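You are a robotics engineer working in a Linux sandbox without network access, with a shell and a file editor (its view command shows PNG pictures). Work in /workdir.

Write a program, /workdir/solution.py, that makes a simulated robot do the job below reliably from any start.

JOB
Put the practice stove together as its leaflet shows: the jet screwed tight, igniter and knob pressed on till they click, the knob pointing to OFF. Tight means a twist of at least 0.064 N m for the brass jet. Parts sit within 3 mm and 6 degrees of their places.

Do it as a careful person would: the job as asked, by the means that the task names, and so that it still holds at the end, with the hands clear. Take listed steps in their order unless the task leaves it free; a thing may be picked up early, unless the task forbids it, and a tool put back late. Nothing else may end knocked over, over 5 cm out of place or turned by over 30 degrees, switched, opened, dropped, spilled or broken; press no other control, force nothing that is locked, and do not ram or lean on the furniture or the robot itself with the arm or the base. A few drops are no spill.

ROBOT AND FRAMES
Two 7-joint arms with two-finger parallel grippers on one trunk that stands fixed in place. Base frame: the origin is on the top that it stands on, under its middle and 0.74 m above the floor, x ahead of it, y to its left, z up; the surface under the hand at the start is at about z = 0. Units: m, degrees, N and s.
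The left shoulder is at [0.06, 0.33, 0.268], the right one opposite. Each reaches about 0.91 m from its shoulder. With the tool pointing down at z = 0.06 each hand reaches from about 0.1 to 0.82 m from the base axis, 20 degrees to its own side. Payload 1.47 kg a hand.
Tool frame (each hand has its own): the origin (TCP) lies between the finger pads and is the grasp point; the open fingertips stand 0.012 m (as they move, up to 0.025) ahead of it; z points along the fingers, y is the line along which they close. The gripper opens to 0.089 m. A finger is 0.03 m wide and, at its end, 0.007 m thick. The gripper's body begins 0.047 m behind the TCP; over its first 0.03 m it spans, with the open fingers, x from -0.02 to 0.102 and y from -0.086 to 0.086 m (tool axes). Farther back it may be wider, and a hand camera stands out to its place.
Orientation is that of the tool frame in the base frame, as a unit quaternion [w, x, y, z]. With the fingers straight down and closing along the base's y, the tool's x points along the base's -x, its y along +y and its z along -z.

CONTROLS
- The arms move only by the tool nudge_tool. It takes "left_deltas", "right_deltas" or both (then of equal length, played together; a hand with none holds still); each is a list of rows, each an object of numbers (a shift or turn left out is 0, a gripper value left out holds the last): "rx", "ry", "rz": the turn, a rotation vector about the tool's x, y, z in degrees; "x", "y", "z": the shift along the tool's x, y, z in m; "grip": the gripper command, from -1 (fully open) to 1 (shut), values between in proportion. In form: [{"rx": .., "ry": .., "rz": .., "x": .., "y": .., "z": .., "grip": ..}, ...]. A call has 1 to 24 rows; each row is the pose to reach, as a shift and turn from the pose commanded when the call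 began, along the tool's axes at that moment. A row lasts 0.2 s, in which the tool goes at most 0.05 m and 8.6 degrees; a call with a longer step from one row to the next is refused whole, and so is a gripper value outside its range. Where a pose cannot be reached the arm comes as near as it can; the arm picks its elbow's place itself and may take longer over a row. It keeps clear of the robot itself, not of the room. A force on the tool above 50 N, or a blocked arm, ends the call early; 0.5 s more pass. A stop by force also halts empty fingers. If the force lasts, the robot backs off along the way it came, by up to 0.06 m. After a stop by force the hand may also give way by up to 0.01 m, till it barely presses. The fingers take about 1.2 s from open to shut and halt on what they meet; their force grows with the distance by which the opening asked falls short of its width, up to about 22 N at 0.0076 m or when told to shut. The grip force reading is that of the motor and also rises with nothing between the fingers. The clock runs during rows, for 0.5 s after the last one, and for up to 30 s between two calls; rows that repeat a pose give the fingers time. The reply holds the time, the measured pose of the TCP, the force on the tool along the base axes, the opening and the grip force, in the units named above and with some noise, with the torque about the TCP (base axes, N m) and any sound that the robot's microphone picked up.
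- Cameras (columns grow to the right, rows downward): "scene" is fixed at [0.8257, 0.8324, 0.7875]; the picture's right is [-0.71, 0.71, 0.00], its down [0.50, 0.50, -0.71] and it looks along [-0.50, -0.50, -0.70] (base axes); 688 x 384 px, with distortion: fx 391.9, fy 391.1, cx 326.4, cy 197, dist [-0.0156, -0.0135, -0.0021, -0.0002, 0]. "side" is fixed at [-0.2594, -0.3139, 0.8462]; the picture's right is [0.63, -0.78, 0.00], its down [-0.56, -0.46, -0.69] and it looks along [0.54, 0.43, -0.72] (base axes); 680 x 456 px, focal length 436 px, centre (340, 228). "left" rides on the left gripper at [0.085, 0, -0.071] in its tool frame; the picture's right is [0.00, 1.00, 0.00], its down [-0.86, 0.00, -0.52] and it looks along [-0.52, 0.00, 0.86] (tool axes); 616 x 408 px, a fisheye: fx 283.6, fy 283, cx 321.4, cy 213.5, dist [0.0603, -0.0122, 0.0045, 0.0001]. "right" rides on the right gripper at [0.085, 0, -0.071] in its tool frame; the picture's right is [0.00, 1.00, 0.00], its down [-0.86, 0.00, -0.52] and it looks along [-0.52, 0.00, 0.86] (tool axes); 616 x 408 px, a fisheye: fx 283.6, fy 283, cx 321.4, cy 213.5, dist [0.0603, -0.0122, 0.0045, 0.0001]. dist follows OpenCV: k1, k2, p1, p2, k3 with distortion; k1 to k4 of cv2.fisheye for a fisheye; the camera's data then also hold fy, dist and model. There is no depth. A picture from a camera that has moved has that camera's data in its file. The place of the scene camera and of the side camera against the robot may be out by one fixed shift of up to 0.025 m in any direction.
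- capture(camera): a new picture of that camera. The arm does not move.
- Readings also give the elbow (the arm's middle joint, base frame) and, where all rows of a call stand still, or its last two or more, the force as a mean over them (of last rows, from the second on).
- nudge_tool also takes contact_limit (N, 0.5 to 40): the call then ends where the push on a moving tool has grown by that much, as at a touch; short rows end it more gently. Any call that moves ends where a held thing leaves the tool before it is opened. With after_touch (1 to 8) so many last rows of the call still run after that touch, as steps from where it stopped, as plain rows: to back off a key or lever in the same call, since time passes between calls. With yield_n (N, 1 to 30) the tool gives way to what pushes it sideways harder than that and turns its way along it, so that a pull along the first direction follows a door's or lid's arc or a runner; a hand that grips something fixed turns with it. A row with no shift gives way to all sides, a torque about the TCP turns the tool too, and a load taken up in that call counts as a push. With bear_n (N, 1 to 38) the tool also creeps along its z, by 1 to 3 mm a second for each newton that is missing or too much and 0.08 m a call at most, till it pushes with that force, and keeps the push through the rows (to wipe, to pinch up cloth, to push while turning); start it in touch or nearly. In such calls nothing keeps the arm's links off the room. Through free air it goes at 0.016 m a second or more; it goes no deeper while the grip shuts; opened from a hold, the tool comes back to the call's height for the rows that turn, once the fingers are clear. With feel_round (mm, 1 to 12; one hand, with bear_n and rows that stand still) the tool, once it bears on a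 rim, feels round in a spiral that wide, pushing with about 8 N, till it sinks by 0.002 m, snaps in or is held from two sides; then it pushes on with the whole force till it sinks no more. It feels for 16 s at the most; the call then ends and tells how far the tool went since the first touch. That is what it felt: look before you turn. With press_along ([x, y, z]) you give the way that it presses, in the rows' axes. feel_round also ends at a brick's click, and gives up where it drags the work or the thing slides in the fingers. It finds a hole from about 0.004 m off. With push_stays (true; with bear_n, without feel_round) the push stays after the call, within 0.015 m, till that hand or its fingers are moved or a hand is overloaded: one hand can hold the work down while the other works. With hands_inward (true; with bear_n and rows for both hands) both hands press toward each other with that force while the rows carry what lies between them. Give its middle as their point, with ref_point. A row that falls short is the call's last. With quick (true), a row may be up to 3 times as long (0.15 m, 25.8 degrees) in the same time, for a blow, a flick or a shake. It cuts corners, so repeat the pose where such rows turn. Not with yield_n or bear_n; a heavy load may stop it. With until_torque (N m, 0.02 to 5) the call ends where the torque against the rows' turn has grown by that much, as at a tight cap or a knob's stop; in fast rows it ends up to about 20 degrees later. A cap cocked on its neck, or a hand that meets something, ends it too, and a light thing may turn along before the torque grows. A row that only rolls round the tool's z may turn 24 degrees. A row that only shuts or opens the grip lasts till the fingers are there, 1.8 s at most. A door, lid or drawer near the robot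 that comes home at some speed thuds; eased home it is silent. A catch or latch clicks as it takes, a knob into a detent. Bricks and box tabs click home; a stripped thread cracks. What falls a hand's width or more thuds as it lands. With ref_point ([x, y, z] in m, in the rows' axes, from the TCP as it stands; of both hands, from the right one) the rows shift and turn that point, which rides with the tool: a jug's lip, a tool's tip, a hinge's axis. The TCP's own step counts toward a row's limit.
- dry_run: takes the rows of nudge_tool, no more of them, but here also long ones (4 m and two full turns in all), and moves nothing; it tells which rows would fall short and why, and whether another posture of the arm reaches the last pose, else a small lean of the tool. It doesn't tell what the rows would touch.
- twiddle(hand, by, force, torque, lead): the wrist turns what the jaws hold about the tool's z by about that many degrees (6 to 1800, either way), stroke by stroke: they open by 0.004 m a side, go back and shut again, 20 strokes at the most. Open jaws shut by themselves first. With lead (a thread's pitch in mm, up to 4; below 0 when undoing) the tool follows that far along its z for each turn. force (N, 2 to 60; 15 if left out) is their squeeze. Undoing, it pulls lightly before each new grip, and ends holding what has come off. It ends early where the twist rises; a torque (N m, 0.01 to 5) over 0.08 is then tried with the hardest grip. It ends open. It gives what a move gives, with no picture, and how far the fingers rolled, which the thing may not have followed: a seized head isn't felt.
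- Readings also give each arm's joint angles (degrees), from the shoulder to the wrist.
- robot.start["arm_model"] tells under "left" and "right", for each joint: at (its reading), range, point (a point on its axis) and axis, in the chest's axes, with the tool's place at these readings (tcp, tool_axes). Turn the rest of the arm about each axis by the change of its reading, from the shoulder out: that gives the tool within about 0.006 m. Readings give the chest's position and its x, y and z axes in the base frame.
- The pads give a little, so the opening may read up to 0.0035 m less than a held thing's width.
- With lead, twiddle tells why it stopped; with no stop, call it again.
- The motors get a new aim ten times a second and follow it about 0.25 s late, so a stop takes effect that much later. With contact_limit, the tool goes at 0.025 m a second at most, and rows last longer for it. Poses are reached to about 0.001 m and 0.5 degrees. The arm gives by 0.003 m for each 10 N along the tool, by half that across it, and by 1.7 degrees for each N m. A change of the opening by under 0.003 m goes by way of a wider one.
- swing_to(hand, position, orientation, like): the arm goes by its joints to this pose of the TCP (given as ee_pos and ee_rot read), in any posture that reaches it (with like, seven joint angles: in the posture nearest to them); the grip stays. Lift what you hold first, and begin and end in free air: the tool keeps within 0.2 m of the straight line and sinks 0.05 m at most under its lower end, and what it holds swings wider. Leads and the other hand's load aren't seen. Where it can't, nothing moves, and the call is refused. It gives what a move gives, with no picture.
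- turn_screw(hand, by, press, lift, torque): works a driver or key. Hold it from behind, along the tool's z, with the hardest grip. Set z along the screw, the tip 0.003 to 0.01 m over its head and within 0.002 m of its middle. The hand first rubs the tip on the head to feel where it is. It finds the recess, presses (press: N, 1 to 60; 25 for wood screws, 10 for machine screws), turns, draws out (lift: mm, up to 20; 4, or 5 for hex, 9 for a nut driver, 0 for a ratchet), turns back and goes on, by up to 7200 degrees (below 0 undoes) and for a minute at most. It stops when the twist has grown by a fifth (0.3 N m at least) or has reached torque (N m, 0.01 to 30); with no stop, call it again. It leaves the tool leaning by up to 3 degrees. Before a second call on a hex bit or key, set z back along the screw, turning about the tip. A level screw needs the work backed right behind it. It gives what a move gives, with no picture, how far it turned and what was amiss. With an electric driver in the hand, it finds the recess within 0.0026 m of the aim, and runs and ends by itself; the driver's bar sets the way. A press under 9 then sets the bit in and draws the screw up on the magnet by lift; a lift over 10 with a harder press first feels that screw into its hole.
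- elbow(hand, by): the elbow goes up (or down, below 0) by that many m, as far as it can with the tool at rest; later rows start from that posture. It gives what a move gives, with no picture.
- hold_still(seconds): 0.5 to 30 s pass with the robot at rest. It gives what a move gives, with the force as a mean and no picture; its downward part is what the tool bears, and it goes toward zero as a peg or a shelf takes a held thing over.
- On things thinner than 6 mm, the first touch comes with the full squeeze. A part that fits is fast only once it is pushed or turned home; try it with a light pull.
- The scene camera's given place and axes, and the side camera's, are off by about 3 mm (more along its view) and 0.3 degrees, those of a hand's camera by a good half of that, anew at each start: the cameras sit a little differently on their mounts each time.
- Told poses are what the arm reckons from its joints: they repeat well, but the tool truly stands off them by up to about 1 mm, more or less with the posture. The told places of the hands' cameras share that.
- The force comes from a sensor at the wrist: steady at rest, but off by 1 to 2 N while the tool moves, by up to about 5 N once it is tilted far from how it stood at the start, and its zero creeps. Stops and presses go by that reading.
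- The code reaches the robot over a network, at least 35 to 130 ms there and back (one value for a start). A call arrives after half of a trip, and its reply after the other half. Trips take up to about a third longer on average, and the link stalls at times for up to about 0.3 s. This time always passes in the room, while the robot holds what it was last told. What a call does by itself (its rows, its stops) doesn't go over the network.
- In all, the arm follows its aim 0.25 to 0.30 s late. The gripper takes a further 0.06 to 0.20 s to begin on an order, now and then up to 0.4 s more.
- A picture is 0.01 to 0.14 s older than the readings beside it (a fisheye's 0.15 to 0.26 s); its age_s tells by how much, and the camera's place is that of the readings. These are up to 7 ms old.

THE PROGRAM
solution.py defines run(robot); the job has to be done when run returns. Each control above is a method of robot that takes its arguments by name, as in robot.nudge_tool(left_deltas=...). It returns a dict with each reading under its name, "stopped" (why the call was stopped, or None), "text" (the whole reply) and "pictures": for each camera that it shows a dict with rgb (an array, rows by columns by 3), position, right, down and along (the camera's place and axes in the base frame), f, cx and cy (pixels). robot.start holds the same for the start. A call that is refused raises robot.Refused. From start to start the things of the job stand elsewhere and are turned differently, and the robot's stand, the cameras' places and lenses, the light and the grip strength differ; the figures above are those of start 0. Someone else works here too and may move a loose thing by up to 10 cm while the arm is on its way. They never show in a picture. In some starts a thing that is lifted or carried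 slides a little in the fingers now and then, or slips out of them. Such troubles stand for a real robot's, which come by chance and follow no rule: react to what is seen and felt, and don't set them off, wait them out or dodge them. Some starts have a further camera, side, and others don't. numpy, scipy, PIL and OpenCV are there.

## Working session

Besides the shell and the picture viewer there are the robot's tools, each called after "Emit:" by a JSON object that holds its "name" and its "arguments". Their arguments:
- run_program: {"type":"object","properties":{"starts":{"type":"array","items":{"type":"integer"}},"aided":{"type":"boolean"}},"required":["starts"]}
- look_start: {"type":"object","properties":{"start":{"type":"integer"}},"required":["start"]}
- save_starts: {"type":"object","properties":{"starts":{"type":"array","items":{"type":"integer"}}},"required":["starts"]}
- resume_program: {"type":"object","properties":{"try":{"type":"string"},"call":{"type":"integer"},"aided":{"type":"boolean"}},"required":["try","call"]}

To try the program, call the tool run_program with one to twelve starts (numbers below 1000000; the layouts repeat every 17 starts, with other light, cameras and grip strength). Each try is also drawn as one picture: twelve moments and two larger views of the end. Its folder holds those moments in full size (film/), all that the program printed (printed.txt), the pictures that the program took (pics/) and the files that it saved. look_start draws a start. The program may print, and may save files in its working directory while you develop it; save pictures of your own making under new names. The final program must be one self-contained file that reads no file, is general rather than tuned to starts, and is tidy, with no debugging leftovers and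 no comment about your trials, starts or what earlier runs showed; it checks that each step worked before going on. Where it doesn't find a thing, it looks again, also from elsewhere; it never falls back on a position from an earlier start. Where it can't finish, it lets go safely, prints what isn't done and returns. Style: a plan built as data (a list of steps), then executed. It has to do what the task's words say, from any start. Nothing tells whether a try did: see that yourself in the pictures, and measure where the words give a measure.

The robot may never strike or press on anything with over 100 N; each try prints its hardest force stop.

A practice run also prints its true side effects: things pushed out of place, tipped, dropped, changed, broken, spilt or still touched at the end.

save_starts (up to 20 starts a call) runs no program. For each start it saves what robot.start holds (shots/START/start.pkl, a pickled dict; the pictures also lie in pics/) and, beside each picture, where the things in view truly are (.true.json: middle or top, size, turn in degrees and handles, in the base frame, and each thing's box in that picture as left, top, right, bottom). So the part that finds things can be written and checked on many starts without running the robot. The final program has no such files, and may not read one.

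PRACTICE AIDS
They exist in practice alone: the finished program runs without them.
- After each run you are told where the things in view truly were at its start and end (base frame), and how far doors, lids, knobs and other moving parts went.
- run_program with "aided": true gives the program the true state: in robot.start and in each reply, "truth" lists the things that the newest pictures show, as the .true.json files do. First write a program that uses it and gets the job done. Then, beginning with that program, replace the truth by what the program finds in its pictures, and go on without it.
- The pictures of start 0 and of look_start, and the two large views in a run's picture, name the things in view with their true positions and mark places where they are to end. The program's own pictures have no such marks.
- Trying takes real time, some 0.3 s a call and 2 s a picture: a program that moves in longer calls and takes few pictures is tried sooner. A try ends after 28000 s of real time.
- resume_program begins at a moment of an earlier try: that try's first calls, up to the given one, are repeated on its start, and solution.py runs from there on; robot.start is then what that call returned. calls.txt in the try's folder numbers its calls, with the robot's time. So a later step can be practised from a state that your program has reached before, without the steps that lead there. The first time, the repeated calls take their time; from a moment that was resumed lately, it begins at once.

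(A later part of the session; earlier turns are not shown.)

```bash
cd /workdir/dev; cat off.py; echo ------; cat v7.py; echo ------; cat x_debug.py; echo -----; cat x_drop2.py; echo ----; cat u3.py; ls ../runs
```

```text
import pickle,glob,json,sys,os,time
def boot(*extra):
    g={}
    for f in sorted(glob.glob('/workdir/src/[0-9]*.py'))+list(extra): exec(compile(open(f).read(),f,'exec'),g)
    return g
class Fake:
    class Refused(Exception): pass
    def __init__(s,start): s.start=start
def shot(s):
    st=pickle.load(open(f'/workdir/shots/{s}/start.pkl','rb')); T=[]
    for f in glob.glob(f'/workdir/shots/{s}/pics/*.true.json'):
        d=json.load(open(f)); d=d if isinstance(d,list) else d.get('things',d)
        for t in d:
            if not any(t['name']==u['name'] and t['centre']==u['centre'] for u in T): T.append(t)
    st['truth']=T
    return Fake(st)
class Run:
    def __init__(s,g,run):
        s.g=g; s.dir='/workdir/runs/'+run
        n=int(run.split('start')[1])
        s.robot=Fake(pickle.load(open(s.dir+'/start.pkl','rb'))) if os.path.exists(s.dir+'/start.pkl') else shot(n%17)
        s.rig=g['Rig'](s.robot)
    def has(s,f): return os.path.exists(f'{s.dir}/{f}.pkl')
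    def view(s,f):
        d=pickle.load(open(f'{s.dir}/{f}.pkl','rb')); s.rig.now.update(d['r'])
        arm=[a for a in s.rig.arms if a.name==d['arm']][0]
        v=s.g['View'](d['pic'],arm); v.raw=d['pic']['rgb']; v.r=d['r']; v.tag=f
        return v
def overlay(g,v,pieces,pose,size=300,depth=None,pad=30,full=False,gain=1.3,text=''):
    import cv2,numpy as np
    S=4; im=cv2.convertScaleAbs(cv2.resize(np.ascontiguousarray(v.raw[:,:,::-1]),None,fx=S,fy=S,interpolation=cv2.INTER_CUBIC),alpha=gain)
    T=np.linalg.inv(v.pose)@pose
    P,n,e,st,_=g['edge_samples'](v,pieces,T,v.depth() if depth is None else depth,2)
    U=v.pixels(g['apply'](T,P)); ok=(np.abs(((U-e)*n).sum(1))<0.8)&(st>0.024)
    U=(U+.5)*S
    for u,o in zip(U,ok): cv2.circle(im,tuple(u.astype(int)),2 if full else 1,(255,255,0) if o else (0,0,255),-1)
    if full: return cv2.resize(im,(size,int(size*408/616)),interpolation=cv2.INTER_AREA)
    if not len(U): U=(v.pixels(g['apply'](np.linalg.inv(v.pose),pose[:3,3]))[None]+.5)*S
    mid=(U.min(0)+U.max(0))/2; sz=int((U.max(0)-U.min(0)).max()+pad*2)
    im=cv2.resize(cv2.getRectSubPix(im,(sz,sz),tuple(map(float,mid))),(size,size),interpolation=cv2.INTER_AREA)
    cv2.putText(im,text or v.tag,(3,12),0,0.4,(0,255,255),1)
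    return im
NAMES={'igniter':'spark igniter','jet':'brass jet','drip':'drip ring','cup':'burner cup','flame':'brass flame ring','cover':'flame ring cover','crown':'brass crown','cap':'crown cap','knob':'stove knob','prong':'pan prong'}
def tpose(g,t):
    up=g['upright']; n=t['name']; p=up(*t['centre'][:2],t['centre'][2]-t['size'][2]/2,t['yaw'])
    if n=='burner cup': p=p@up(0,-0.007,0,90)
    if n=='stove knob': p=p@up(yaw=90)
    if n=='pan prong': p=p@up(0.031,0,0,180)
    if n=='practice stove': p=up(t['centre'][0],t['centre'][1]+.0555,0)
    return p
def true_near(g,v,key):
    import numpy as np
    c=[t for t in v.r['truth'] if t['name']==NAMES[key.rstrip('0123')]]
    if not c: return None
    return tpose(g,min(c,key=lambda t:np.linalg.norm(np.array(t['centre'])-v.tool[:3,3])))
def calibrate(g,r):
    import numpy as np
    inv=np.linalg.inv; nudged=g['nudged']
    S=tpose(g,[t for t in r.robot.start['truth'] if t['name']=='practice stove'][0])
    V0=[r.view(f'{k}_done') for k in NAMES if r.has(f'{k}_done') and k!='knob']
    for a in r.rig.arms:
        V=[v for v in V0 if v.arm is a]
        if not V: continue
        ch,sup,n=g['solve_outlines'](V,g['STOVE'].pieces,lambda c:[inv(v.told@nudged(c[6:]))@S@nudged(c) for v in V],[.0007,.0007,1e-5,.1,.1,.2,.002,.002,.002,.2,.2,.2],10)
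        a.mount_error=nudged(ch[6:]); a.calibrated=True; a.S=S@nudged(ch)
    return S
class Try:
    def __init__(s,g,run):
        s.g=g; s.dir=glob.glob('/workdir/runs/'+run+'*')[0]; s.robot=Fake(pickle.load(open(s.dir+'/start.pkl','rb'))); s.rig=g['Rig'](s.robot)
        s.bench=g['Bench'](s.rig,g['PLAN']); s.steps={x.name:x for x in g['PLAN']}
    def tags(s,pat='*'): return sorted(os.path.basename(f)[:-4] for f in glob.glob(f'{s.dir}/[0-9][0-9][0-9]_{pat}.pkl'))
    def view(s,n):
        import cv2
        f=glob.glob(f'{s.dir}/{n:03d}_*.pkl')[0] if isinstance(n,int) else f'{s.dir}/{n}.pkl'
        d=pickle.load(open(f,'rb')); s.rig.now.update(d['r']); pic=dict(d['pic']); pic['rgb']=cv2.imdecode(pic['rgb'],1)
        arm=[a for a in s.rig.arms if a.name==d['arm']][0]; arm.balance=d['balance']
        if d['cal']: arm.mount_error,arm.calibrated=d['mount'],True
        v=s.g['View'](pic,arm); v.raw=pic['rgb']; v.r=d['r']; v.tag=os.path.basename(f)[:-4]; v.poses=d['poses']; v.call=d['call']
        s.bench.poses={}; s.rig.solids={}
        shapes={**{k:x.part for k,x in s.steps.items()},**{x.name:x for x in (s.g['STOVE'],s.g['LEAFLET'],s.g['HOLDER'])}}
        s.bench.seated={}
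        for k,p in d['poses'].items(): s.bench.note(k,shapes[k],p)
        s.bench.seated={s.steps[k]:p for k,p in d.get('seated',{}).items()}
        if 'table' in d: s.bench.table_edges,s.bench.bare_spots,s.bench.bare_room=d['table']
        return v
------
from off import *
g=boot(); globals().update(g); np.set_printoptions(precision=0,suppress=True,linewidth=200)
t=Try(g,'032_start89'); st=t.steps['burner cup']; b=t.bench
_w=Bench.weigh
def weigh(s,step,views,depths,pose,flat):
    r=_w(s,step,views,depths,pose,flat); print('    ',apply(pose,step.part.middle)*1000,flat,'%.2f sup %.2f/%d key %.2f'%(r[0],r[1].support,r[1].count,r[1].key_support)); return r
Bench.weigh=weigh
V=[t.view(n) for n in (21,22,23)]; b.forget(st.name); t0=time.time()
print(b.lead(st,V,[((.307,.387),NEARBY)],[np.array([.307,.387,0])])*1000,time.time()-t0)
V=[t.view(n) for n in range(30,42)]; b.forget(st.name); t0=time.time()
areas = [(TABLE_MIDDLE, TABLE_HALF), *((b.poses[each.name][:2, 3], NEARBY) for each in (STOVE, HOLDER))]
print(b.lead(st,V,areas,[])*1000,time.time()-t0)
------


# ---- debugging hooks (development only)
import pickle, time, traceback, builtins, sys, resource
np.set_printoptions(precision=1, suppress=True, linewidth=200)
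LOG = open('log.txt', 'a')
STATE = dict(n=0, calls=0, rig=None, tag='survey', t0=time.time(), fits=[])
def log(*a):
    builtins.print(f"[{STATE['calls']} {STATE['rig'].now['clock']:.0f}s]" if STATE['rig'] else '', *a, file=LOG, flush=True)
def print(*a):
    log('PRINT', *a)
    if not globals().get('QUIET') or str(a[0]).startswith(('Not done', 'The stove', 'Giving')): builtins.print(*a)
_call = Rig.call
def call(self, control, **kw):
    STATE['rig'] = self
    try: r = _call(self, control, **kw)
    except Refusal as e:
        log('REFUSED', control, str(e)[:200], np.array(kw.get('like', 0)).round(0)); raise
    STATE['calls'] += 1
    extra = [l[:110] for l in r['text'].split('\n') if l.startswith(('heard', 'fingers rolled', 'the right tool went', 'the left tool went')) or 'short' in l]
    if r.get('stopped') or extra: log('   ', control, {k: v for k, v in kw.items() if k in ('contact_limit', 'bear_n', 'feel_round')}, (r.get('stopped') or '')[:90], extra)
    if control == 'capture': STATE['pic'] = r['pictures'][kw['camera']]
    return r
Rig.call = call
_look = Arm.look
def look(self):
    v = _look(self); STATE['n'] += 1; f = sys._getframe(1)
    if f.f_code.co_name == 'look_round': f = f.f_back
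    v.tag = f"{STATE['n']:03d}_{STATE['tag']}_{f.f_code.co_name}".replace(' ', '-')
    pic = dict(STATE['pic']); pic['rgb'] = cv2.imencode('.png', np.ascontiguousarray(pic['rgb']))[1]; b = STATE['bench']
    pickle.dump(dict(pic=pic, r={k: x for k, x in self.rig.now.items() if k != 'pictures'}, arm=self.name, mount=self.mount_error, cal=self.calibrated, balance=self.balance,
                     poses=dict(b.poses), call=STATE['calls'], seated={s.name: p for s, p in b.seated.items()}, table=(b.table_edges, b.bare_spots, b.bare_room),
                     mounts={a.name: (a.mount_error, a.balance) for a in self.rig.arms}), open(v.tag + '.pkl', 'wb'))
    return v
Arm.look = look
TN = {'igniter': 'spark igniter', 'jet': 'brass jet', 'flame ring': 'brass flame ring', 'crown': 'brass crown', 'knob': 'stove knob'}
def trues(step):
    n = TN.get(step.name, step.name.rstrip(' 1234'))
    return [t for t in STATE['rig'].now.get('truth') or [] if t['name'] == n]
def versus(step, pose):
    c = trues(step); at = apply(pose, step.part.middle)
    if not c: return '| no truth, at %s tilt %.0f' % (at * 1000, tilt_of(pose))
    t = min(c, key=lambda t: norm(np.array(t['centre']) - at))
    return f"| truth-est {(np.array(t['centre']) - at) * 1000} tilt {t['tilt']} vs {tilt_of(pose):.1f}"
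_fit = fit
def fit(views, *a, **k):
    f = _fit(views, *a, **k); STATE['fits'].append(f); return f
def wrap_method(cls, name, after):
    old = getattr(cls, name)
    def new(self, *a, **k):
        STATE['fits'] = []; t = time.process_time()
        r = old(self, *a, **k)
        after(self, r, *a, **k)
        if time.process_time() - t > 12 and name in ('plan', 'route', 'guesses', 'recognise'): log('slow', name, '%.0f' % (time.process_time() - t))
        return r
    setattr(cls, name, new)
def sups():
    F = STATE['fits']
    return 'none' if not F else f'{F[0].support:.2f}/{F[0].count}' + (f' max {max(f.support for f in F):.2f}' if len(F) > 1 else '')
wrap_method(Bench, 'refine', lambda s, r, step, view: log(' refine', view.tag, r, sups(), versus(step, s.poses[step.name])))
wrap_method(Bench, 'find_fixture', lambda s, r, f, v: log('fixture', f.name, r, sups(), s.poses.get(f.name, np.eye(4))[:2, 3] * 1000))
wrap_method(Bench, 'calibrate', lambda s, r, arm: log('calibrated', arm.name, arm.mount_error[:3, 3] * 1000, s.stove[:2, 3] * 1000, '%.2f' % yaw_of(s.stove)))
wrap_method(Bench, 'survey', lambda s, r: log('survey misses', [x.name for x in s.steps if x.name not in s.poses]))
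wrap_method(Bench, 'sight_stove', lambda s, r, *a: log(' stove', sups(), s.stove[:2, 3] * 1000, '%.2f' % yaw_of(s.stove)))
wrap_method(Bench, 'guesses', lambda s, r, step, views, middle, half, cell, *a: log('  guesses', views[0].tag[:3], '%.2f' % half[0], [f"{g[0]:.2f}{'f' if g[2] else 't'}" for g in r[:5]], versus(step, r[0][1]) if r else ''))
wrap_method(Bench, 'recognise', lambda s, r, step, views, place: log(' RECOGNISE', views[0].tag, len(views), place * 1000, r, sups(), versus(step, s.poses[step.name]) if r else [(t['centre'], t['tilt']) for t in trues(step)]))
_way = Bench.which_way_up
def which_way_up(self, step, views, depths, found):
    r = STATE['found'] = _way(self, step, views, depths, found)
    if step.part.waist: log('  way up: %.0f key %.2f -> %.0f key %.2f; other %.2f' % (tilt_of(found.pose), found.key_support, tilt_of(r.pose), r.key_support, STATE['fits'][-1].key_support))
    return r
Bench.which_way_up = which_way_up
wrap_method(Bench, 'lead', lambda s, r, step, views, areas, tried: log(' LEAD', views[0].tag, None if r is None else r * 1000, [(t['centre'], t['tilt']) for t in trues(step)]))
def sits(s, r, step, seat, *a):
    f = STATE['found']; off = inv(s.stove @ seat) @ f.pose
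    log(' SITS', r, f'{f.support:.2f}/{f.count} key {f.key_support:.2f}', (apply(off, step.part.middle) - step.part.middle) * 1000, 'tilt %.1f yaw %.1f' % (tilt_of(off), yaw_of(off)), versus(step, s.stove @ seat))
wrap_method(Bench, 'sits_right', sits)
wrap_method(Planner, 'plan', lambda s, r: log(' plan', r.arm.name, 'seat' if r.to_seat else f'spot {r.goal[:3, 3] * 1000}', 'from', r.source[:3, 3] * 1000, 'q', r.posture.round(0), r.end.round(0), 'lean %.0f w %.0f reach %.0f tool tilt %.0f goal tilt %.0f' % (180 - tilt_of(r.planned), r.hold.width * 1000, r.hold.reach * 1000, 180 - tilt_of(r.source @ r.planned), tilt_of(r.goal))))
wrap_method(Arm, 'route', lambda s, r, a, goal, *x, **k: r is None and log('   no route', s.name, a.round(0), goal.round(0)))
_mg = Fitter.measure_grip
def measure_grip(self, view):
    e = self.errand; STATE['fits'] = []; g0 = e.grip; _mg(self, view); d = inv(e.grip) @ g0
    log(' grip', view.tag, sups(), 'open %.1f' % (e.arm.opening * 1000), 'moved', apply(inv(e.grip), self.part.middle) * 1000 - apply(inv(g0), self.part.middle) * 1000, unspin(d[:3, :3]), versus(self.step, view.tool @ inv(e.grip)))
Fitter.measure_grip = measure_grip
wrap_method(Fitter, 'insert', lambda s, r, aside: log(' insert', r, (inv(s.errand.goal) @ s.errand.arm.pose @ inv(s.errand.grip))[:3, 3] * 1000))
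_perform = Fitter.perform
def perform(self):
    step = self.step
    STATE['tag'] = step.name; STATE['fitter'] = self; log('=====', step.name, 'real %.0f' % (time.time() - STATE['t0']))
    if globals().get('ONLY') and not step.name.startswith(ONLY): return True
    if not globals().get('GO_ON'): return _perform(self)
    try: return _perform(self)
    except Hopeless as e:
        print('SKIPPED', step.name, e)
        if any(a.held_width is not None for a in self.rig.arms): raise
        return True
Fitter.perform = perform
_check = Arm.check
def check(self, reply):
    try: return _check(self, reply)
    except Dropped:
        log('  DROP at', self.pose[:3, 3] * 1000, 'open %.1f' % (self.opening * 1000), (reply['stopped'] or '')[:60]); raise
Arm.check = check
_init = Bench.__init__
def init(self, *a):
    _init(self, *a); STATE['bench'] = self
Bench.__init__ = init
_run = run
def run(robot):
    pickle.dump({k: v for k, v in dict(robot.start).items() if k != 'pictures'}, open('start.pkl', 'wb'))
    try: _run(robot)
    except Exception:
        log(traceback.format_exc()); builtins.print('CRASH', traceback.format_exc()[-600:])
    log('end, real %.0f cpu %.0f MB %.0f' % (time.time() - STATE['t0'], time.process_time(), resource.getrusage(resource.RUSAGE_SELF).ru_maxrss / 1000))
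-----


# ---- development only: lets parts fall on purpose, to practise the recovery
QUIET = GO_ON = True
ROUNDS = 12
ONLY = ('igniter', 'pan')
DROPS = dict(rng=None, done=set(), left=None)
ODDS = {'igniter': 0, 'jet': .8, 'knob': .7, 'drip ring': .35, 'burner cup': .35, 'flame ring': .35, 'flame ring cover': .35, 'crown': .5, 'crown cap': .5}
_bring = Fitter.bring
def bring(self):
    if DROPS['rng'] is None: DROPS['rng'] = np.random.default_rng(int(abs(self.bench.stove[0, 3]) * 1e7))
    rng, e = DROPS['rng'], self.errand; arm = e.arm
    if self.step.name not in DROPS['done']:
        DROPS['done'].add(self.step.name)
        if rng.uniform() < ODDS.get(self.step.name, 1):
            way = [arm.posture] + (arm.route(arm.posture, e.end, arm.tool_balls(), self.rig.obstacles(), low=True) or [])
            lengths = np.r_[0, np.cumsum([np.abs(b - a)[:6].max() + 1e-3 for a, b in zip(way, way[1:])])]
            at = lambda s: np.array([np.interp(s, lengths, np.array(way)[:, j]) for j in range(7)])
            s = max(rng.uniform(-.4, .5), 0) * lengths[-1]
            arm.travel(at(max(s - 7, 0)))
            rows = arm.rows_to(arm.chain.pose(at(min(s + 7, lengths[-1]))), rng.uniform(.012, .03)) if s else [{}]
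            rows += [dict(rows[-1]) for _ in range(3)]
            for row in rows[max(len(rows) // 2 - 2, 0):]: row['grip'] = float(1 - 2 * (arm.opening + .012) / FULL_OPENING)
            self.rig.call('nudge_tool', **{arm.name + '_deltas': rows})
            log('  INJECTED drop, share %.2f' % (s / lengths[-1]))
            arm.check(dict(stopped='left the tool'))
    _bring(self)
Fitter.bring = bring
_search = Bench.search
def search(self, step, near):
    if near is not None and self.close_in(step, near): return
    raise Hopeless('not seen nearby')
Bench.search = search
----
from h7 import *
def c85():
    rig,b,_,log=world(0); st=PLAN[1]
    b.note('igniter',IGNITER,b.stove@PLAN[0].seats[0]); b.seated[PLAN[0]]=PLAN[0].seats[0]; Q=upright(.159,.288,0,-99); b.note('jet',JET,Q); return 0,rig,b,log,st,Q
def count(rig,b,st,Q,leans,sides,margin,rests,without,back=HOVER):
    g['ARM_MARGIN'],g['TRUNK_MARGIN']=margin; out=[]
    part=st.part; hold=part.holds[-1]; obstacles=rig.obstacles([st.name,*without]); balls=hand_balls(hold.width+0.005)
    G=[]
    for _,grip in part.grips([hold],leans):
        for s in sides:
            tip=frame((0,0,fingertip(hold.width))); G.append(moved(Q@grip@tip@frame(rotation=spin((s,0,0)))@inv(tip),UP*0.011*abs(np.sin(np.radians(s)))))
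    for arm in rig.arms:
        n=0; r0=arm.other.rest.copy()
        for rest in rests:
            arm.other.rest=r0 if rest is None else np.array(rest,float); n=max(n,len({i for _,i,_ in arm.options(G,balls,obstacles,back)}))
        arm.other.rest=r0; out.append(n)
    return out
if __name__!="__main__": raise SystemExit
L=(0,-15,15,-30,30,-45,45); M=(0.024,0.018)
for name,c in (('85',c85()),('1:61',case(1,61)),('2:31',case(2,31)),('2:54',case(2,54))):
    s,rig,b,log,st,Q=c; loose=[x.name for x in PLAN if x not in b.seated and x.part is not PRONG]
    print(name,st.name,'base',count(rig,b,st,Q,L,(0,),M,[None],[]),
      'side12',count(rig,b,st,Q,L,(-12,12),M,[None],[]),
      'side20',count(rig,b,st,Q,L,(-20,20),M,[None],[]),
      'margin',count(rig,b,st,Q,L,(0,),(0.014,0.01),[None],[]),
      'rests',count(rig,b,st,Q,L,(0,),M,[(a,l,0,135 if l<0 else 100,0,80,-90) for a in (-120,-60,60,120) for l in (-35,10)],[]),
      'alone',count(rig,b,st,Q,L,(0,),M,[None],loose),
      'lean60',count(rig,b,st,Q,(-52,52,-60,60,-68,68),(0,),M,[None],[]),
      'back30',count(rig,b,st,Q,L,(0,),M,[None],[],0.03),flush=True)
002_start4
003_start4
004_start4
005_start4
006_start1
007_start10
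008_start10
009_start10
010_start17
010_start18
010_start19
010_start20
010_start21
010_start22
010_start23
010_start24
010_start25
010_start27
010_start28
010_start31
011_start13
011_start16
011_start9
012_start16
012_start5
012_start6
012_start9
013_start9
014_start9
015_start15
015_start16
015_start5
015_start9
016_start4
016_start9
017_start4
018_start34
018_start35
018_start36
018_start37
018_start38
018_start39
018_start40
018_start41
018_start42
018_start43
018_start44
018_start45
019_start34
019_start35
019_start36
019_start37
019_start38
019_start43
019_start44
019_start45
020_start43
021_start44
022_start36
023_start56
023_start57
023_start58
023_start59
023_start63
023_start64
023_start65
023_start67
024_start63
025_start63
026_start63
027_start68
027_start69
027_start70
027_start71
027_start72
027_start73
027_start74
027_start75
028_start76
028_start77
028_start78
028_start79
028_start80
028_start81
028_start82
028_start83
029_start84
029_start85
029_start86
029_start87
029_start88
029_start89
029_start90
029_start91
030_start85
030_start86
030_start90
031_start84
031_start85
031_start86
031_start87
031_start88
031_start89
032_start85
032_start89
```

```bash
cd /workdir/dev; cat h7.py; cat h1.py; cat ed.py; cat sum.sh; cat ps.py; grep -h "RECOGNISE" ../runs/0{27,28,30,31,32}*/log.txt | cut -c1-190 | head -120
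```

```text
# random moves of 6-10 cm: can the part be fetched?  h7.py seed count  (cases are reproducible)
from h1 import *
def case(seed,k):
    rng=np.random.default_rng([seed,k])
    while True:
        s=int(rng.integers(17)); rig,b,W,log=world(s); n=int(rng.choice([0,1,2,3,4,5,6,7,12])); st=PLAN[n]
        if st.name not in b.poses: continue
        for e in PLAN[:n]: P=b.seats(e)[0]; b.note(e.name,e.part,P); b.seated[e]=inv(b.stove)@P
        P=b.forget(st.name); r=st.part.corners[:,0].max()
        for _ in range(100):
            a=rng.uniform(0,6.28); d=rng.uniform(.06,.1); Q=upright(P[0,3]+d*np.cos(a),P[1,3]+d*np.sin(a),0,rng.uniform(0,360))
            p=Q[:3,3]+.003*UP
            if min(so.distance(p) for so in rig.obstacles()+TRUNK[:1])>r+.02 and min(norm(p[:2]-x.chain.shoulder[:2]) for x in rig.arms)>.085+r:
                b.note(st.name,st.part,Q); return s,rig,b,log,st,Q
def run_case(seed,k):
    s,rig,b,log,st,Q=case(seed,k); t0=time.time()
    try: o=do(rig,b,None,log,st)
    except Trouble as e: o=f'** {e}'
    near=min((min(so.distance(Q[:3,3]+.003*UP) for so in v),n) for n,v in rig.solids.items() if n!=st.name)
    print(f'{seed}:{k}',s,st.name,Q[:2,3]*1000,'near %s %.0f'%(near[1],near[0]*1000),'base %.0f'%(1000*min(norm(Q[:2,3]-x.chain.shoulder[:2]) for x in rig.arms)),o,'%.0fs'%(time.time()-t0),flush=True)
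if __name__=='__main__':
    if ':' in sys.argv[1]:
        for a in sys.argv[1:]: run_case(*map(int,a.split(':')))
    else:
        for k in range(int(sys.argv[2])): run_case(int(sys.argv[1]),k)
# offline planning test: layouts, optionally with the target moved
from off import *
g=boot(); globals().update(g); np.set_printoptions(precision=0,suppress=True,linewidth=200)
TN={'igniter':'spark igniter','jet':'brass jet','flame ring':'brass flame ring','crown':'brass crown','knob':'stove knob'}
def tp(t):
    n=t['name']; p=tpose(g,t)
    if n=='stove leaflet': p=p@upright(0,-.0965,0,90)
    if n=='prong holder': p=p@upright(yaw=90)
    return p
def world(s):
    rb=shot(s); rig=Rig(rb); b=Bench(rig,PLAN); T={t['name']:tp(t) for t in rb.start['truth']}; G=np.stack(np.meshgrid(np.arange(-.1,.7,.03),np.arange(-.45,.7,.03),0),-1).reshape(-1,3); b.bare_spots=G; b.bare_room=np.minimum(np.minimum(G[:,0]+.1,.7-G[:,0]),np.minimum(G[:,1]+.45,.7-G[:,1]))
    b.table_edges=ConvexHull([(-.08,-.55),(.72,-.55),(.72,.72),(-.08,.72)]).equations
    b.note('stove',STOVE,T['practice stove']); b.note('leaflet',LEAFLET,T['stove leaflet']); b.note('prong holder',HOLDER,T['prong holder'])
    for st in PLAN:
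        n=TN.get(st.name,st.name)
        if st.part is PRONG: b.note(st.name,st.part,T['prong holder']@SLOTS[int(st.name[-1])-1])
        elif n in T: b.note(st.name,st.part,T[n])
    log=[]
    def setq(arm,q):
        P=arm.chain.pose(q); rig.now[arm.name+'_joint angles']=q; rig.now[arm.name+'_ee_pos']=P[:3,3]; rig.now[arm.name+'_ee_rot']=np.roll(Rotation.from_matrix(P[:3,:3]).as_quat(),1)
    def call(control,**k):
        if control=='swing_to':
            arm=[a for a in rig.arms if a.name==k['hand']][0]; setq(arm,np.array(k['like'])); log.append(k['position'][2])
        if control=='nudge_tool':
            for a in rig.arms:
                rows=k.get(a.name+'_deltas')
                if rows and 'grip' in rows[-1]: rig.now[a.name+'_opening']=(1-rows[-1]['grip'])/2*FULL_OPENING
        return dict(stopped=None,text='')
    rig.call=call
    for a in rig.arms: setq(a,a.rest)
    return rig,b,None,log
def do(rig,b,W,log,st):
    out=''; W=Fitter(b,st)
    for k in range(3):
        e=W.hover(); e.grip=e.planned; arm=e.arm; lean=180-tilt_of(e.grip); P=b.forget(st.name)
        rig.now[arm.name+'_opening']=e.hold.width; arm.take(st.part.balls(e.grip)); del log[:]
        ok=arm.travel(e.end) or arm.go_to_any([moved(e.goal@e.grip,(st.entry+.035)*UP)]) is not None; arm.take(None)
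        if not ok: raise Trouble('no carry')
        out+=arm.name[0]+('F' if e.posture[5]<0 else '')+(f'[lean {lean:.0f} from {P[:2,3]*1000}]' if not e.to_seat or lean>1 else '')+f'{(max(log)-(arm.pose[2,3] if e.to_seat else 0))*100:.0f}/{len(log)} '
        b.note(st.name,st.part,e.goal)
        if e.to_seat: b.seated[st]=inv(b.stove)@e.goal; return out
    raise Trouble('loop')
if __name__=='__main__':
  for s in map(int,sys.argv[1:]):
    rig,b,W,log=world(s); t0=time.time(); out=[]
    for st in PLAN:
        if st.name not in b.poses: out.append(st.name+' unseen'); continue
        P=b.poses[st.name]
        try: out.append(do(rig,b,W,log,st))
        except Trouble as e:
            out.append(f'**{st.name} {P[:2,3]*1000}: {e}**'); P=b.seats(st)[0]; b.note(st.name,st.part,P); b.seated[st]=inv(b.stove)@P
    print(s,'%.0fs'%(time.time()-t0),'|'.join(out),flush=True)
def sub(p,*pairs):
    p='/workdir/'+p; s=open(p).read()
    for a,b in pairs:
        assert s.count(a)==1,(p,a,s.count(a)); s=s.replace(a,b)
    open(p,'w').write(s)
def between(p,a,b,new):
    p='/workdir/'+p; s=open(p).read(); i=s.index(a); j=s.index(b,i+1) if b else len(s)
    open(p,'w').write(s[:i]+new+s[j:])
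#!/bin/bash
# usage: sum.sh batch
for r in /workdir/runs/$1_start*; do echo "== $(basename $r)"; grep -E "PRINT|DROP at|RECOGNISE.*False|insert False|SITS False|REFUSED|pop|Traceback|Error|survey misses \[.+\]|end, real" $r/log.txt | sed -E 's/^\[([0-9]+) [0-9]+s\]/\1/' | cut -c1-${2:-140}; done
import json,glob,os,sys,numpy as np,cv2
# contact sheet of a plain run's pictures: ps.py run cols n n n
run=glob.glob('/workdir/runs/'+sys.argv[1])[0]; cols=int(sys.argv[2]); ims=[]
for n in map(int,sys.argv[3:]):
    f=glob.glob(f'{run}/pics/{n:03d}_*.png')[0]; im=cv2.convertScaleAbs(cv2.imread(f),alpha=1.25)
    if cols>3: im=cv2.resize(im,(462,306),interpolation=cv2.INTER_AREA)
    cv2.putText(im,os.path.basename(f),(5,15),0,0.5,(0,255,255),1); ims.append(im)
while len(ims)%cols: ims.append(np.zeros_like(ims[0]))
cv2.imwrite('/workdir/v/a.png',np.vstack([np.hstack(ims[i:i+cols]) for i in range(0,len(ims),cols)]))
[127 178s]  RECOGNISE 024_pan-prong-1_close_in 3 [ 383.8 -194.9   30. ] False 0.09/365 max 0.16 [([0.384, -0.058, 0.044], 2), ([0.385, -0.108, 0.044], 2), ([0.387, -0.158, 0.044], 2), ([0.37
[136 194s]  RECOGNISE 027_pan-prong-1_close_in 3 [ 377.5 -352.2    6.2] True 0.75/485 max 0.75 | truth-est [0.1 0.9 0.1] tilt 90 vs 90.9
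[205 299s]  RECOGNISE 038_pan-prong-2_close_in 3 [ 383.5 -153.9   30. ] False 0.24/347 max 0.24 [([0.384, -0.058, 0.044], 2), ([0.385, -0.108, 0.044], 2), ([0.515, -0.219, 0.005], 90), ([0.2
[214 315s]  RECOGNISE 041_pan-prong-2_close_in 3 [ 514.1 -217.9    7.7] True 0.71/478 max 0.71 | truth-est [-0.7 -0.2 -0. ] tilt 90 vs 90.0
[286 423s]  RECOGNISE 052_pan-prong-3_close_in 3 [ 384.2 -107.3   30. ] True 0.81/411 max 0.81 | truth-est [-0.4 -0.9  0.8] tilt 2 vs 2.1
[350 538s]  RECOGNISE 063_pan-prong-4_close_in 3 [383.  -55.9  30. ] True 0.34/364 max 0.96 | truth-est [-0.6 -0.2  0.6] tilt 3 vs 3.0
[129 185s]  RECOGNISE 024_pan-prong-1_close_in 3 [ 410.8 -306.8   30. ] True 0.66/446 max 0.66 | truth-est [0.9 1.1 0.6] tilt 65 vs 65.0
[199 280s]  RECOGNISE 035_pan-prong-2_close_in 3 [ 390.6 -176.3   30. ] True 0.72/283 max 0.72 | truth-est [ 0.6  1.1 -0.5] tilt 90 vs 90.6
[225 320s]  RECOGNISE 041_pan-prong-3_close_in 3 [ 414.  -249.8   30. ] True 0.82/428 max 0.82 | truth-est [1.  1.2 0.4] tilt 7 vs 6.6
[297 422s]  RECOGNISE 052_pan-prong-4_close_in 3 [414.5 -66.2  30. ] True 0.82/367 max 0.82 | truth-est [ 1.   1.3 -0. ] tilt 90 vs 90.0
[309 440s]  RECOGNISE 055_pan-prong-2_close_in 3 [ 388.4 -188.1    5.5] True 0.82/293 max 0.82 | truth-est [1.3 0.9 0.3] tilt 90 vs 89.4
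[318 454s]  RECOGNISE 058_pan-prong-4_close_in 3 [353.  -63.3   5. ] True 0.74/443 max 0.74 | truth-est [0.6 1.2 1. ] tilt 90 vs 88.8
[329 471s]  RECOGNISE 061_pan-prong-2_close_in 3 [ 387.7 -187.9    4.7] True 0.83/289 max 0.83 | truth-est [1.3 1.  0.5] tilt 90 vs 89.0
[341 487s]  RECOGNISE 064_pan-prong-4_close_in 3 [353.4 -63.2   4. ] True 0.78/407 max 0.79 | truth-est [ 1.  1. -0.] tilt 90 vs 90.0
[352 507s]  RECOGNISE 067_pan-prong-2_close_in 3 [ 387.7 -188.     4.5] True 0.82/339 max 0.82 | truth-est [ 0.9  1.1 -0. ] tilt 90 vs 90.2
[363 524s]  RECOGNISE 070_pan-prong-4_close_in 3 [353. -63.   5.] True 0.78/391 max 0.78 | truth-est [ 1.   0.9 -0. ] tilt 90 vs 90.0
[375 540s]  RECOGNISE 073_pan-prong-2_close_in 3 [ 388.1 -188.1    5. ] True 0.82/323 max 0.82 | truth-est [ 0.6  1.2 -0.1] tilt 90 vs 90.3
[388 560s]  RECOGNISE 076_pan-prong-4_close_in 3 [353.  -62.9   5. ] True 0.73/389 max 0.73 | truth-est [ 0.9  1.1 -0. ] tilt 90 vs 90.0
[399 578s]  RECOGNISE 079_pan-prong-2_close_in 3 [ 388.4 -188.2    5.1] True 0.81/350 max 0.81 | truth-est [0.8 1.1 0.2] tilt 90 vs 90.0
[410 595s]  RECOGNISE 082_pan-prong-4_close_in 3 [353.1 -63.1   5. ] True 0.80/391 max 0.80 | truth-est [ 1.1  1.3 -0. ] tilt 90 vs 90.0
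[421 612s]  RECOGNISE 085_pan-prong-2_close_in 3 [ 388.2 -188.1    4.8] True 0.81/340 max 0.81 | truth-est [ 0.7  1.2 -0.1] tilt 90 vs 89.8
[432 628s]  RECOGNISE 088_pan-prong-4_close_in 3 [352.9 -63.3   5. ] True 0.78/393 max 0.78 | truth-est [ 0.9  1.1 -1. ] tilt 90 vs 91.8
[444 644s]  RECOGNISE 091_pan-prong-2_close_in 3 [ 388.3 -188.2    5.1] True 0.81/326 max 0.81 | truth-est [ 0.6  1.2 -0.2] tilt 90 vs 90.6
[457 663s]  RECOGNISE 094_pan-prong-4_close_in 3 [353.1 -63.1   6. ] True 0.72/390 max 0.72 | truth-est [ 0.9  1.1 -0. ] tilt 90 vs 90.0
[468 681s]  RECOGNISE 097_pan-prong-2_close_in 3 [ 388.4 -188.2    5.2] True 0.82/346 max 0.82 | truth-est [ 0.9  1.1 -0. ] tilt 90 vs 89.8
[479 696s]  RECOGNISE 100_pan-prong-4_close_in 3 [353.1 -63.1   5. ] True 0.77/391 max 0.77 | truth-est [ 1.2  1.1 -0. ] tilt 90 vs 90.0
[490 714s]  RECOGNISE 103_pan-prong-2_close_in 3 [ 388.1 -188.1    5. ] True 0.83/349 max 0.83 | truth-est [0.7 1.1 0. ] tilt 90 vs 89.8
[501 730s]  RECOGNISE 106_pan-prong-4_close_in 3 [352.8 -63.1   5. ] True 0.75/392 max 0.76 | truth-est [ 0.9  0.9 -0. ] tilt 90 vs 90.0
[102 158s]  RECOGNISE 021_igniter_close_in 3 [210. 520.  17.] True 0.50/102 max 0.97 | truth-est [-0.6 -0.9  0. ] tilt 0 vs 0.0
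[156 238s]  RECOGNISE 029_pan-prong-1_close_in 3 [ 469.3 -309.9   30. ] True 0.85/401 max 0.85 | truth-est [-0.4 -0.2  0.6] tilt 2 vs 2.5
[180 277s]  RECOGNISE 034_pan-prong-1_close_in 3 [ 468.7 -308.6   30. ] True 0.39/333 max 0.82 | truth-est [-0.2 -0.2  0.8] tilt 2 vs 2.0
[240 365s]  RECOGNISE 045_pan-prong-2_close_in 3 [ 470.8 -260.1   30. ] True 0.79/387 max 0.79 | truth-est [-0.3  0.2  0.5] tilt 4 vs 3.9
[294 449s]  RECOGNISE 055_pan-prong-3_close_in 3 [ 473.8 -210.    30. ] True 0.79/397 max 0.79 | truth-est [ 0.2 -0.4  0.3] tilt 2 vs 2.4
[318 488s]  RECOGNISE 060_pan-prong-3_close_in 3 [ 472.2 -209.9   30. ] True 0.33/337 max 0.77 | truth-est [-0.3 -0.5  0.6] tilt 3 vs 2.3
[389 599s]  RECOGNISE 071_pan-prong-4_close_in 3 [470.1 -10.9  30. ] True 0.60/245 max 0.70 | truth-est [ 1.3  6.5 -0. ] tilt 90 vs 90.0
[406 634s]  RECOGNISE 074_pan-prong-4_close_in 3 [432.7  46.5   5. ] True 0.48/241 max 0.78 | truth-est [ 0.4  0.6 -0. ] tilt 90 vs 90.0
[418 652s]  RECOGNISE 077_pan-prong-4_close_in 3 [433.6  52.4   5. ] True 0.52/243 max 0.78 | truth-est [-0.1  0.5 -1.2] tilt 90 vs 89.5
[430 672s]  RECOGNISE 080_pan-prong-4_close_in 3 [434.1  52.5   6.2] True 0.34/346 max 0.82 | truth-est [ 0.4  0.8 -0. ] tilt 90 vs 90.0
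[443 692s]  RECOGNISE 083_pan-prong-4_close_in 3 [433.6  52.2   5. ] True 0.59/250 max 0.80 | truth-est [ 0.3  0.8 -0. ] tilt 90 vs 90.0
[456 710s]  RECOGNISE 086_pan-prong-4_close_in 3 [433.7  52.2   5. ] True 0.48/321 max 0.74 | truth-est [-0.3  0.4 -0.9] tilt 90 vs 87.7
[468 730s]  RECOGNISE 089_pan-prong-4_close_in 3 [434.3  52.6   5.9] True 0.79/255 max 0.79 | truth-est [ 0.3  0.8 -0. ] tilt 90 vs 90.0
[480 750s]  RECOGNISE 092_pan-prong-4_close_in 3 [433.7  52.2   5. ] True 0.50/319 max 0.74 | truth-est [ 0.4  0.7 -0. ] tilt 90 vs 90.0
[493 767s]  RECOGNISE 095_pan-prong-4_close_in 3 [433.6  52.3   5. ] True 0.32/290 max 0.81 | truth-est [ 0.3  0.8 -0. ] tilt 90 vs 90.0
[505 788s]  RECOGNISE 098_pan-prong-4_close_in 3 [433.7  52.2   5. ] True 0.81/256 max 0.81 | truth-est [ 0.3  0.6 -0. ] tilt 90 vs 90.0
[121 170s]  RECOGNISE 024_pan-prong-1_close_in 3 [ 471.5 -257.3   30. ] True 0.68/438 max 0.68 | truth-est [-0.4 -0.4  1. ] tilt 59 vs 59.2
[155 235s]  RECOGNISE 030_pan-prong-2_close_in 3 [ 476.4 -271.7   30. ] True 0.57/395 max 0.79 | truth-est [-0.8 -1.1  0.4] tilt 51 vs 51.2
[221 323s]  RECOGNISE 041_pan-prong-3_close_in 3 [ 474.7 -217.1   30. ] True 0.84/437 max 0.84 | truth-est [-0.2 -0.6  0.7] tilt 65 vs 65.1
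[292 425s]  RECOGNISE 052_pan-prong-4_close_in 3 [458.4 -70.1  30. ] True 0.58/414 max 0.58 | truth-est [-0.4 -1.2  0.6] tilt 70 vs 68.8
[301 440s]  RECOGNISE 055_pan-prong-1_close_in 3 [ 450.4 -252.6   28. ] True 0.84/438 max 0.84 | truth-est [-1.  -1.2  1.3] tilt 59 vs 59.3
[348 506s]  RECOGNISE 063_pan-prong-4_close_in 3 [441.4 -92.8  20.4] True 0.66/404 max 0.66 | truth-est [ 0.4 -1.4  0.3] tilt 70 vs 71.2
[356 520s]  RECOGNISE 066_pan-prong-4_close_in 3 [440.6 -92.6  20.7] True 0.64/403 max 0.64 | truth-est [ 0.3 -1.5  0.1] tilt 70 vs 70.6
[364 534s]  RECOGNISE 069_pan-prong-4_close_in 3 [440.7 -92.5  20.9] True 0.57/428 max 0.57 | truth-est [ 0.2 -1.2  0.4] tilt 70 vs 70.2
[372 546s]  RECOGNISE 072_pan-prong-4_close_in 3 [440.8 -92.8  20.6] True 0.54/416 max 0.54 | truth-est [ 0.3 -1.3  0.2] tilt 70 vs 70.4
[380 560s]  RECOGNISE 075_pan-prong-4_close_in 3 [440.7 -92.7  20.8] True 0.62/421 max 0.62 | truth-est [ 0.2 -1.4  0.3] tilt 70 vs 70.6
[388 574s]  RECOGNISE 078_pan-prong-4_close_in 3 [440.8 -92.6  20.7] True 0.62/430 max 0.62 | truth-est [ 0.2 -1.2  0.4] tilt 70 vs 70.4
[397 588s]  RECOGNISE 081_pan-prong-4_close_in 3 [440.8 -92.8  20.6] True 0.63/428 max 0.63 | truth-est [ 0.1 -1.3  0.6] tilt 70 vs 70.2
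[405 602s]  RECOGNISE 084_pan-prong-4_close_in 3 [440.9 -92.7  20.4] True 0.58/432 max 0.58 | truth-est [ 0.  -1.4  0.8] tilt 70 vs 70.4
[413 614s]  RECOGNISE 087_pan-prong-4_close_in 3 [441.  -92.6  20.2] True 0.71/414 max 0.71 | truth-est [-0.  -1.6  1.1] tilt 70 vs 69.5
[116 177s]  RECOGNISE 021_igniter_close_in 3 [300. 520.  17.] True 0.44/97 max 0.97 | truth-est [-0.4  0.4 -0.9] tilt 0 vs 0.3
[175 267s]  RECOGNISE 030_pan-prong-1_close_in 3 [ 516.4 -207.2   30. ] False 0.15/461 max 0.16 [([0.551, -0.162, 0.044], 2), ([0.548, -0.211, 0.044], 3), ([0.545, -0.262, 0.044], 2), ([0.33
[184 283s]  RECOGNISE 033_pan-prong-1_close_in 3 [ 376.8 -123.1   31.1] True 0.74/318 max 0.74 | truth-est [ 0.2 -1.3 -0. ] tilt 90 vs 90.0
[210 325s]  RECOGNISE 039_pan-prong-2_close_in 3 [ 545.3 -261.8   30. ] True 0.81/409 max 0.83 | truth-est [-0.8  0.8  0.4] tilt 2 vs 2.7
[275 441s]  RECOGNISE 050_pan-prong-3_close_in 3 [ 544.5 -192.1   30. ] False 0.21/387 max 0.21 [([0.55, -0.163, 0.044], 2), ([1.184, -0.166, -0.703], 180), ([0.263, 0.073, 0.107], 1), ([0.3
[288 462s]  RECOGNISE 053_pan-prong-3_close_in 3 [567.2 -78.5  47.2] False 0.14/266 max 0.32 [([0.55, -0.163, 0.044], 2), ([1.184, -0.166, -0.703], 180), ([0.263, 0.073, 0.107], 1), ([0.338,
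[301 488s]  RECOGNISE 056_pan-prong-3_close_in 3 [379.  101.4 122.2] False 0.26/321 max 0.26 [([0.55, -0.163, 0.044], 2), ([1.184, -0.166, -0.703], 180), ([0.263, 0.073, 0.107], 1), ([0.338,
[334 544s]  RECOGNISE 062_pan-prong-4_close_in 3 [ 540.8 -128.4   30. ] False 0.32/214 max 0.36 [([0.616, -0.127, 0.006], 87), ([1.184, -0.166, -0.703], 180), ([0.263, 0.073, 0.107], 1), ([0
[345 568s]  RECOGNISE 065_pan-prong-4_close_in 3 [ 613.9 -129.9    6.7] True 0.45/160 max 0.90 | truth-est [-1.2 -0.2  0.2] tilt 87 vs 88.9
[354 584s]  RECOGNISE 068_pan-prong-1_close_in 3 [337.8 -83.7   5. ] True 0.67/289 max 0.67 | truth-est [ 0.4 -1.4 -0. ] tilt 90 vs 90.0
[368 610s]  RECOGNISE 071_pan-prong-4_close_in 3 [ 617.2 -126.8    5.8] True 0.83/168 max 0.83 | truth-est [-0.8 -0.3 -0.2] tilt 87 vs 88.8
[379 626s]  RECOGNISE 074_pan-prong-1_close_in 3 [337.6 -83.6   5. ] True 0.57/316 max 0.59 | truth-est [-0.1 -1.4 -0. ] tilt 90 vs 90.0
[392 648s]  RECOGNISE 077_pan-prong-4_close_in 3 [ 616.8 -126.7    6.2] True 0.44/250 max 0.89 | truth-est [-1.   0.2 -0.5] tilt 87 vs 90.2
[402 665s]  RECOGNISE 080_pan-prong-1_close_in 3 [338.1 -83.6   5. ] True 0.67/292 max 0.67 | truth-est [ 0.1 -1.5 -0. ] tilt 90 vs 90.0
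[415 686s]  RECOGNISE 083_pan-prong-4_close_in 3 [ 617.  -127.2    6.5] True 0.86/191 max 0.86 | truth-est [ 0.  -1.9  1. ] tilt 87 vs 90.0
[426 702s]  RECOGNISE 086_pan-prong-1_close_in 3 [337.9 -83.5   5. ] True 0.76/286 max 0.77 | truth-est [-0.2 -1.5 -0. ] tilt 90 vs 90.0
[438 724s]  RECOGNISE 089_pan-prong-4_close_in 3 [ 616.  -125.1    5. ] True 0.41/187 max 0.86 | truth-est [ 0.1 -1.7  1. ] tilt 87 vs 90.0
[449 743s]  RECOGNISE 092_pan-prong-1_close_in 3 [338.2 -83.5   5. ] True 0.76/295 max 0.76 | truth-est [-0.3 -1.5 -0. ] tilt 90 vs 90.0
[463 768s]  RECOGNISE 095_pan-prong-4_close_in 3 [ 615.9 -125.3    5. ] True 0.37/241 max 0.84 | truth-est [-0.9  0.2 -0.8] tilt 87 vs 89.8
[475 786s]  RECOGNISE 098_pan-prong-1_close_in 3 [338.3 -83.5   5. ] True 0.74/293 max 0.74 | truth-est [-0.3 -1.5 -0. ] tilt 90 vs 90.0
[488 807s]  RECOGNISE 101_pan-prong-4_close_in 3 [ 616.9 -127.2    6.8] True 0.22/187 max 0.82 | truth-est [-1.3  0.2 -0.8] tilt 87 vs 90.3
[497 823s]  RECOGNISE 104_pan-prong-1_close_in 3 [338.3 -83.5   5. ] True 0.65/292 max 0.65 | truth-est [-0.6 -1.  -0. ] tilt 90 vs 90.0
[509 848s]  RECOGNISE 107_pan-prong-4_close_in 3 [ 617.3 -127.2    6.8] True 0.84/245 max 0.85 | truth-est [-1.2 -0.1 -0.3] tilt 87 vs 89.0
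[518 864s]  RECOGNISE 110_pan-prong-1_close_in 3 [338.6 -84.    5. ] True 0.66/296 max 0.66 | truth-est [ 0.2 -1.2 -0. ] tilt 90 vs 90.0
[532 888s]  RECOGNISE 113_pan-prong-4_close_in 3 [ 617.2 -126.9    6.3] True 0.84/165 max 0.84 | truth-est [-0.6  0.  -0.3] tilt 87 vs 87.8
[543 904s]  RECOGNISE 116_pan-prong-1_close_in 3 [337.8 -83.8   5. ] True 0.57/316 max 0.57 | truth-est [ 0.1 -1.3 -0. ] tilt 90 vs 90.0
[556 926s]  RECOGNISE 119_pan-prong-4_close_in 3 [ 616.6 -127.     6.3] True 0.42/250 max 0.86 | truth-est [-1.  -0.1 -0.1] tilt 87 vs 89.5
[138 195s]  RECOGNISE 024_pan-prong-1_close_in 3 [ 478.6 -278.    30. ] False 0.74/443 max 0.76 [([0.476, -0.163, 0.044], 2), ([0.478, -0.213, 0.044], 2), ([0.479, -0.262, 0.044], 3), ([0.54
[147 211s]  RECOGNISE 027_pan-prong-1_close_in 3 [ 543.9 -330.3    5.2] True 0.80/490 max 0.80 | truth-est [-0.1 -0.6  0.2] tilt 86 vs 86.1
[219 319s]  RECOGNISE 038_pan-prong-2_close_in 3 [ 479.  -259.4   30. ] True 0.42/352 max 0.79 | truth-est [ 1.1 -0.5  0.6] tilt 3 vs 2.1
[281 424s]  RECOGNISE 049_pan-prong-3_close_in 3 [ 475.5 -210.8   30. ] True 0.84/437 max 0.84 | truth-est [ 0.7 -0.2  0.4] tilt 65 vs 65.1
[345 514s]  RECOGNISE 060_pan-prong-4_close_in 3 [ 470.2 -126.8   30. ] False 0.32/421 max 0.39 [([0.474, -0.031, 0.023], 90), ([0.377, 0.187, 0.106], 3), ([0.263, 0.074, 0.106], 3), ([0.377
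[354 530s]  RECOGNISE 063_pan-prong-4_close_in 3 [473.1 -27.6  18.4] True 0.66/468 max 0.66 | truth-est [ 1.1 -0.8  0.4] tilt 90 vs 89.9
[362 544s]  RECOGNISE 066_pan-prong-4_close_in 3 [472.9 -30.2  22.6] True 0.67/459 max 0.67 | truth-est [ 0.7 -0.7  0.8] tilt 90 vs 90.0
[370 556s]  RECOGNISE 069_pan-prong-4_close_in 3 [473.3 -30.3  22.2] True 0.72/448 max 0.72 | truth-est [ 0.7 -0.7  1. ] tilt 90 vs 89.7
[379 571s]  RECOGNISE 072_pan-prong-4_close_in 3 [473.3 -30.3  22. ] True 0.69/440 max 0.69 | truth-est [ 1.  -0.6  1.2] tilt 90 vs 89.3
[387 585s]  RECOGNISE 075_pan-prong-4_close_in 3 [473.  -30.4  21.8] True 0.64/434 max 0.64 | truth-est [ 0.9 -0.6  0.7] tilt 90 vs 89.4
[395 597s]  RECOGNISE 078_pan-prong-4_close_in 3 [473.1 -30.4  22.3] True 0.64/442 max 0.64 | truth-est [ 1.  -0.6  0.9] tilt 90 vs 89.6
[404 612s]  RECOGNISE 081_pan-prong-4_close_in 3 [473.  -30.4  22.1] True 0.64/439 max 0.64 | truth-est [ 1.2 -0.4  0.8] tilt 90 vs 89.3
[412 625s]  RECOGNISE 084_pan-prong-4_close_in 3 [472.8 -30.6  22.2] True 0.64/438 max 0.64 | truth-est [ 1.1 -0.5  0.5] tilt 90 vs 89.5
[420 637s]  RECOGNISE 087_pan-prong-4_close_in 3 [472.9 -30.5  22.5] True 0.69/439 max 0.69 | truth-est [ 0.9 -0.5  0.5] tilt 90 vs 89.5
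[428 651s]  RECOGNISE 090_pan-prong-4_close_in 3 [473.1 -30.5  22.5] True 0.72/442 max 0.72 | truth-est [ 1.  -0.7  0.5] tilt 90 vs 89.7
[102 149s]  RECOGNISE 021_igniter_close_in 3 [360. 640.  17.] True 0.51/99 max 0.87 | truth-est [0.9 0.  0. ] tilt 0 vs 0.0
[162 229s]  RECOGNISE 030_pan-prong-1_close_in 3 [ 492.4 -250.1   30. ] True 0.63/524 max 0.63 | truth-est [-0.6  0.1  0.6] tilt 19 vs 18.5
[236 333s]  RECOGNISE 041_pan-prong-2_close_in 3 [ 446.9 -119.3   30. ] True 0.73/399 max 0.73 | truth-est [-1.  -0.5  1.3] tilt 51 vs 50.5
[306 440s]  RECOGNISE 052_pan-prong-3_close_in 3 [ 490.6 -202.5   30. ] True 0.86/401 max 0.86 | truth-est [-0.3  0.4  0.9] tilt 65 vs 64.8
[379 545s]  RECOGNISE 063_pan-prong-4_close_in 3 [ 485.1 -152.1   30. ] True 0.38/357 max 0.96 | truth-est [-0.5 -0.4  0.6] tilt 2 vs 2.1
[124 179s]  RECOGNISE 024_pan-prong-1_close_in 3 [ 503.6 -414.1   30. ] True 0.45/397 max 0.76 | truth-est [-0.6 -1.1  0.5] tilt 2 vs 2.8
[185 267s]  RECOGNISE 035_pan-prong-2_close_in 3 [ 502.  -361.7   30. ] True 0.32/393 max 0.82 | truth-est [-0.5 -0.5  0.5] tilt 2 vs 2.0
[245 355s]  RECOGNISE 046_pan-prong-3_close_in 3 [ 499.5 -280.5   30. ] True 0.46/347 max 0.73 | truth-est [-0.9 -0.1  0.6] tilt 70 vs 70.6
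[283 409s]  RECOGNISE 052_pan-prong-3_close_in 3 [ 273.1 -500.     9.5] True 0.87/431 max 0.87 | truth-est [-0.9 -0.1  0.5] tilt 46 vs 47.0
[351 503s]  RECOGNISE 063_pan-prong-4_close_in 3 [ 487.3 -186.9   30. ] True 0.78/422 max 0.79 | truth-est [ 0.4 -0.4 -0. ] tilt 90 vs 90.0
[391 559s]  RECOGNISE 069_pan-prong-4_close_in 3 [ 252.8 -497.     5. ] True 0.76/482 max 0.76 | truth-est [ 0.3 -0.8  0.6] tilt 90 vs 88.9
[135 199s]  RECOGNISE 025_jet_close_in 3 [ 420. -440.    8.] True 0.48/170 max 0.79 | truth-est [-0.4  0.4  0. ] tilt 0 vs 0.0
[215 407s]  RECOGNISE 037_burner-cup_close_in 3 [268.  280.   17.8] True 0.29/1027 max 0.95 | truth-est [-0.  -0.7  1. ] tilt 0 vs 0.1
[572 899s]  RECOGNISE 093_knob_close_in 3 [  99.  -197.    13.4] True 0.53/292 max 0.85 | truth-est [-0.3  0.4  0.5] tilt 0 vs 0.0
[200 352s]  RECOGNISE 031_burner-cup_close_in 3 [282.9 355.   17.8] True 0.27/1036 max 0.89 | truth-est [-0.7 -0.2  0.2] tilt 0 vs 0.0
[546 847s]  RECOGNISE 087_knob_close_in 3 [ 177.  -182.    13.4] True 0.26/321 max 0.81 | truth-est [-0.6  0.4  0.6] tilt 0 vs 0.0
[175 344s]  RECOGNISE 031_burner-cup_close_in 3 [261.9 232.   17.8] True 0.29/1046 max 0.90 | truth-est [0.1 0.2 0.2] tilt 0 vs 0.0
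[505 803s]  RECOGNISE 087_knob_close_in 3 [ 411.  -260.    13.4] True 0.26/315 max 0.88 | truth-est [ 0.6 -0.7  0.6] tilt 0 vs 0.0
[141 213s]  RECOGNISE 025_jet_close_in 3 [ 360. -140.    8.] True 0.30/172 max 0.69 | truth-est [ 0.3 -0.6  0. ] tilt 0 vs 0.0
[228 422s]  RECOGNISE 037_burner-cup_close_in 3 [ 72.9 505.   17.8] True 0.26/1031 max 0.85 | truth-est [ 1.  -0.7  0.9] tilt 0 vs 0.2
```

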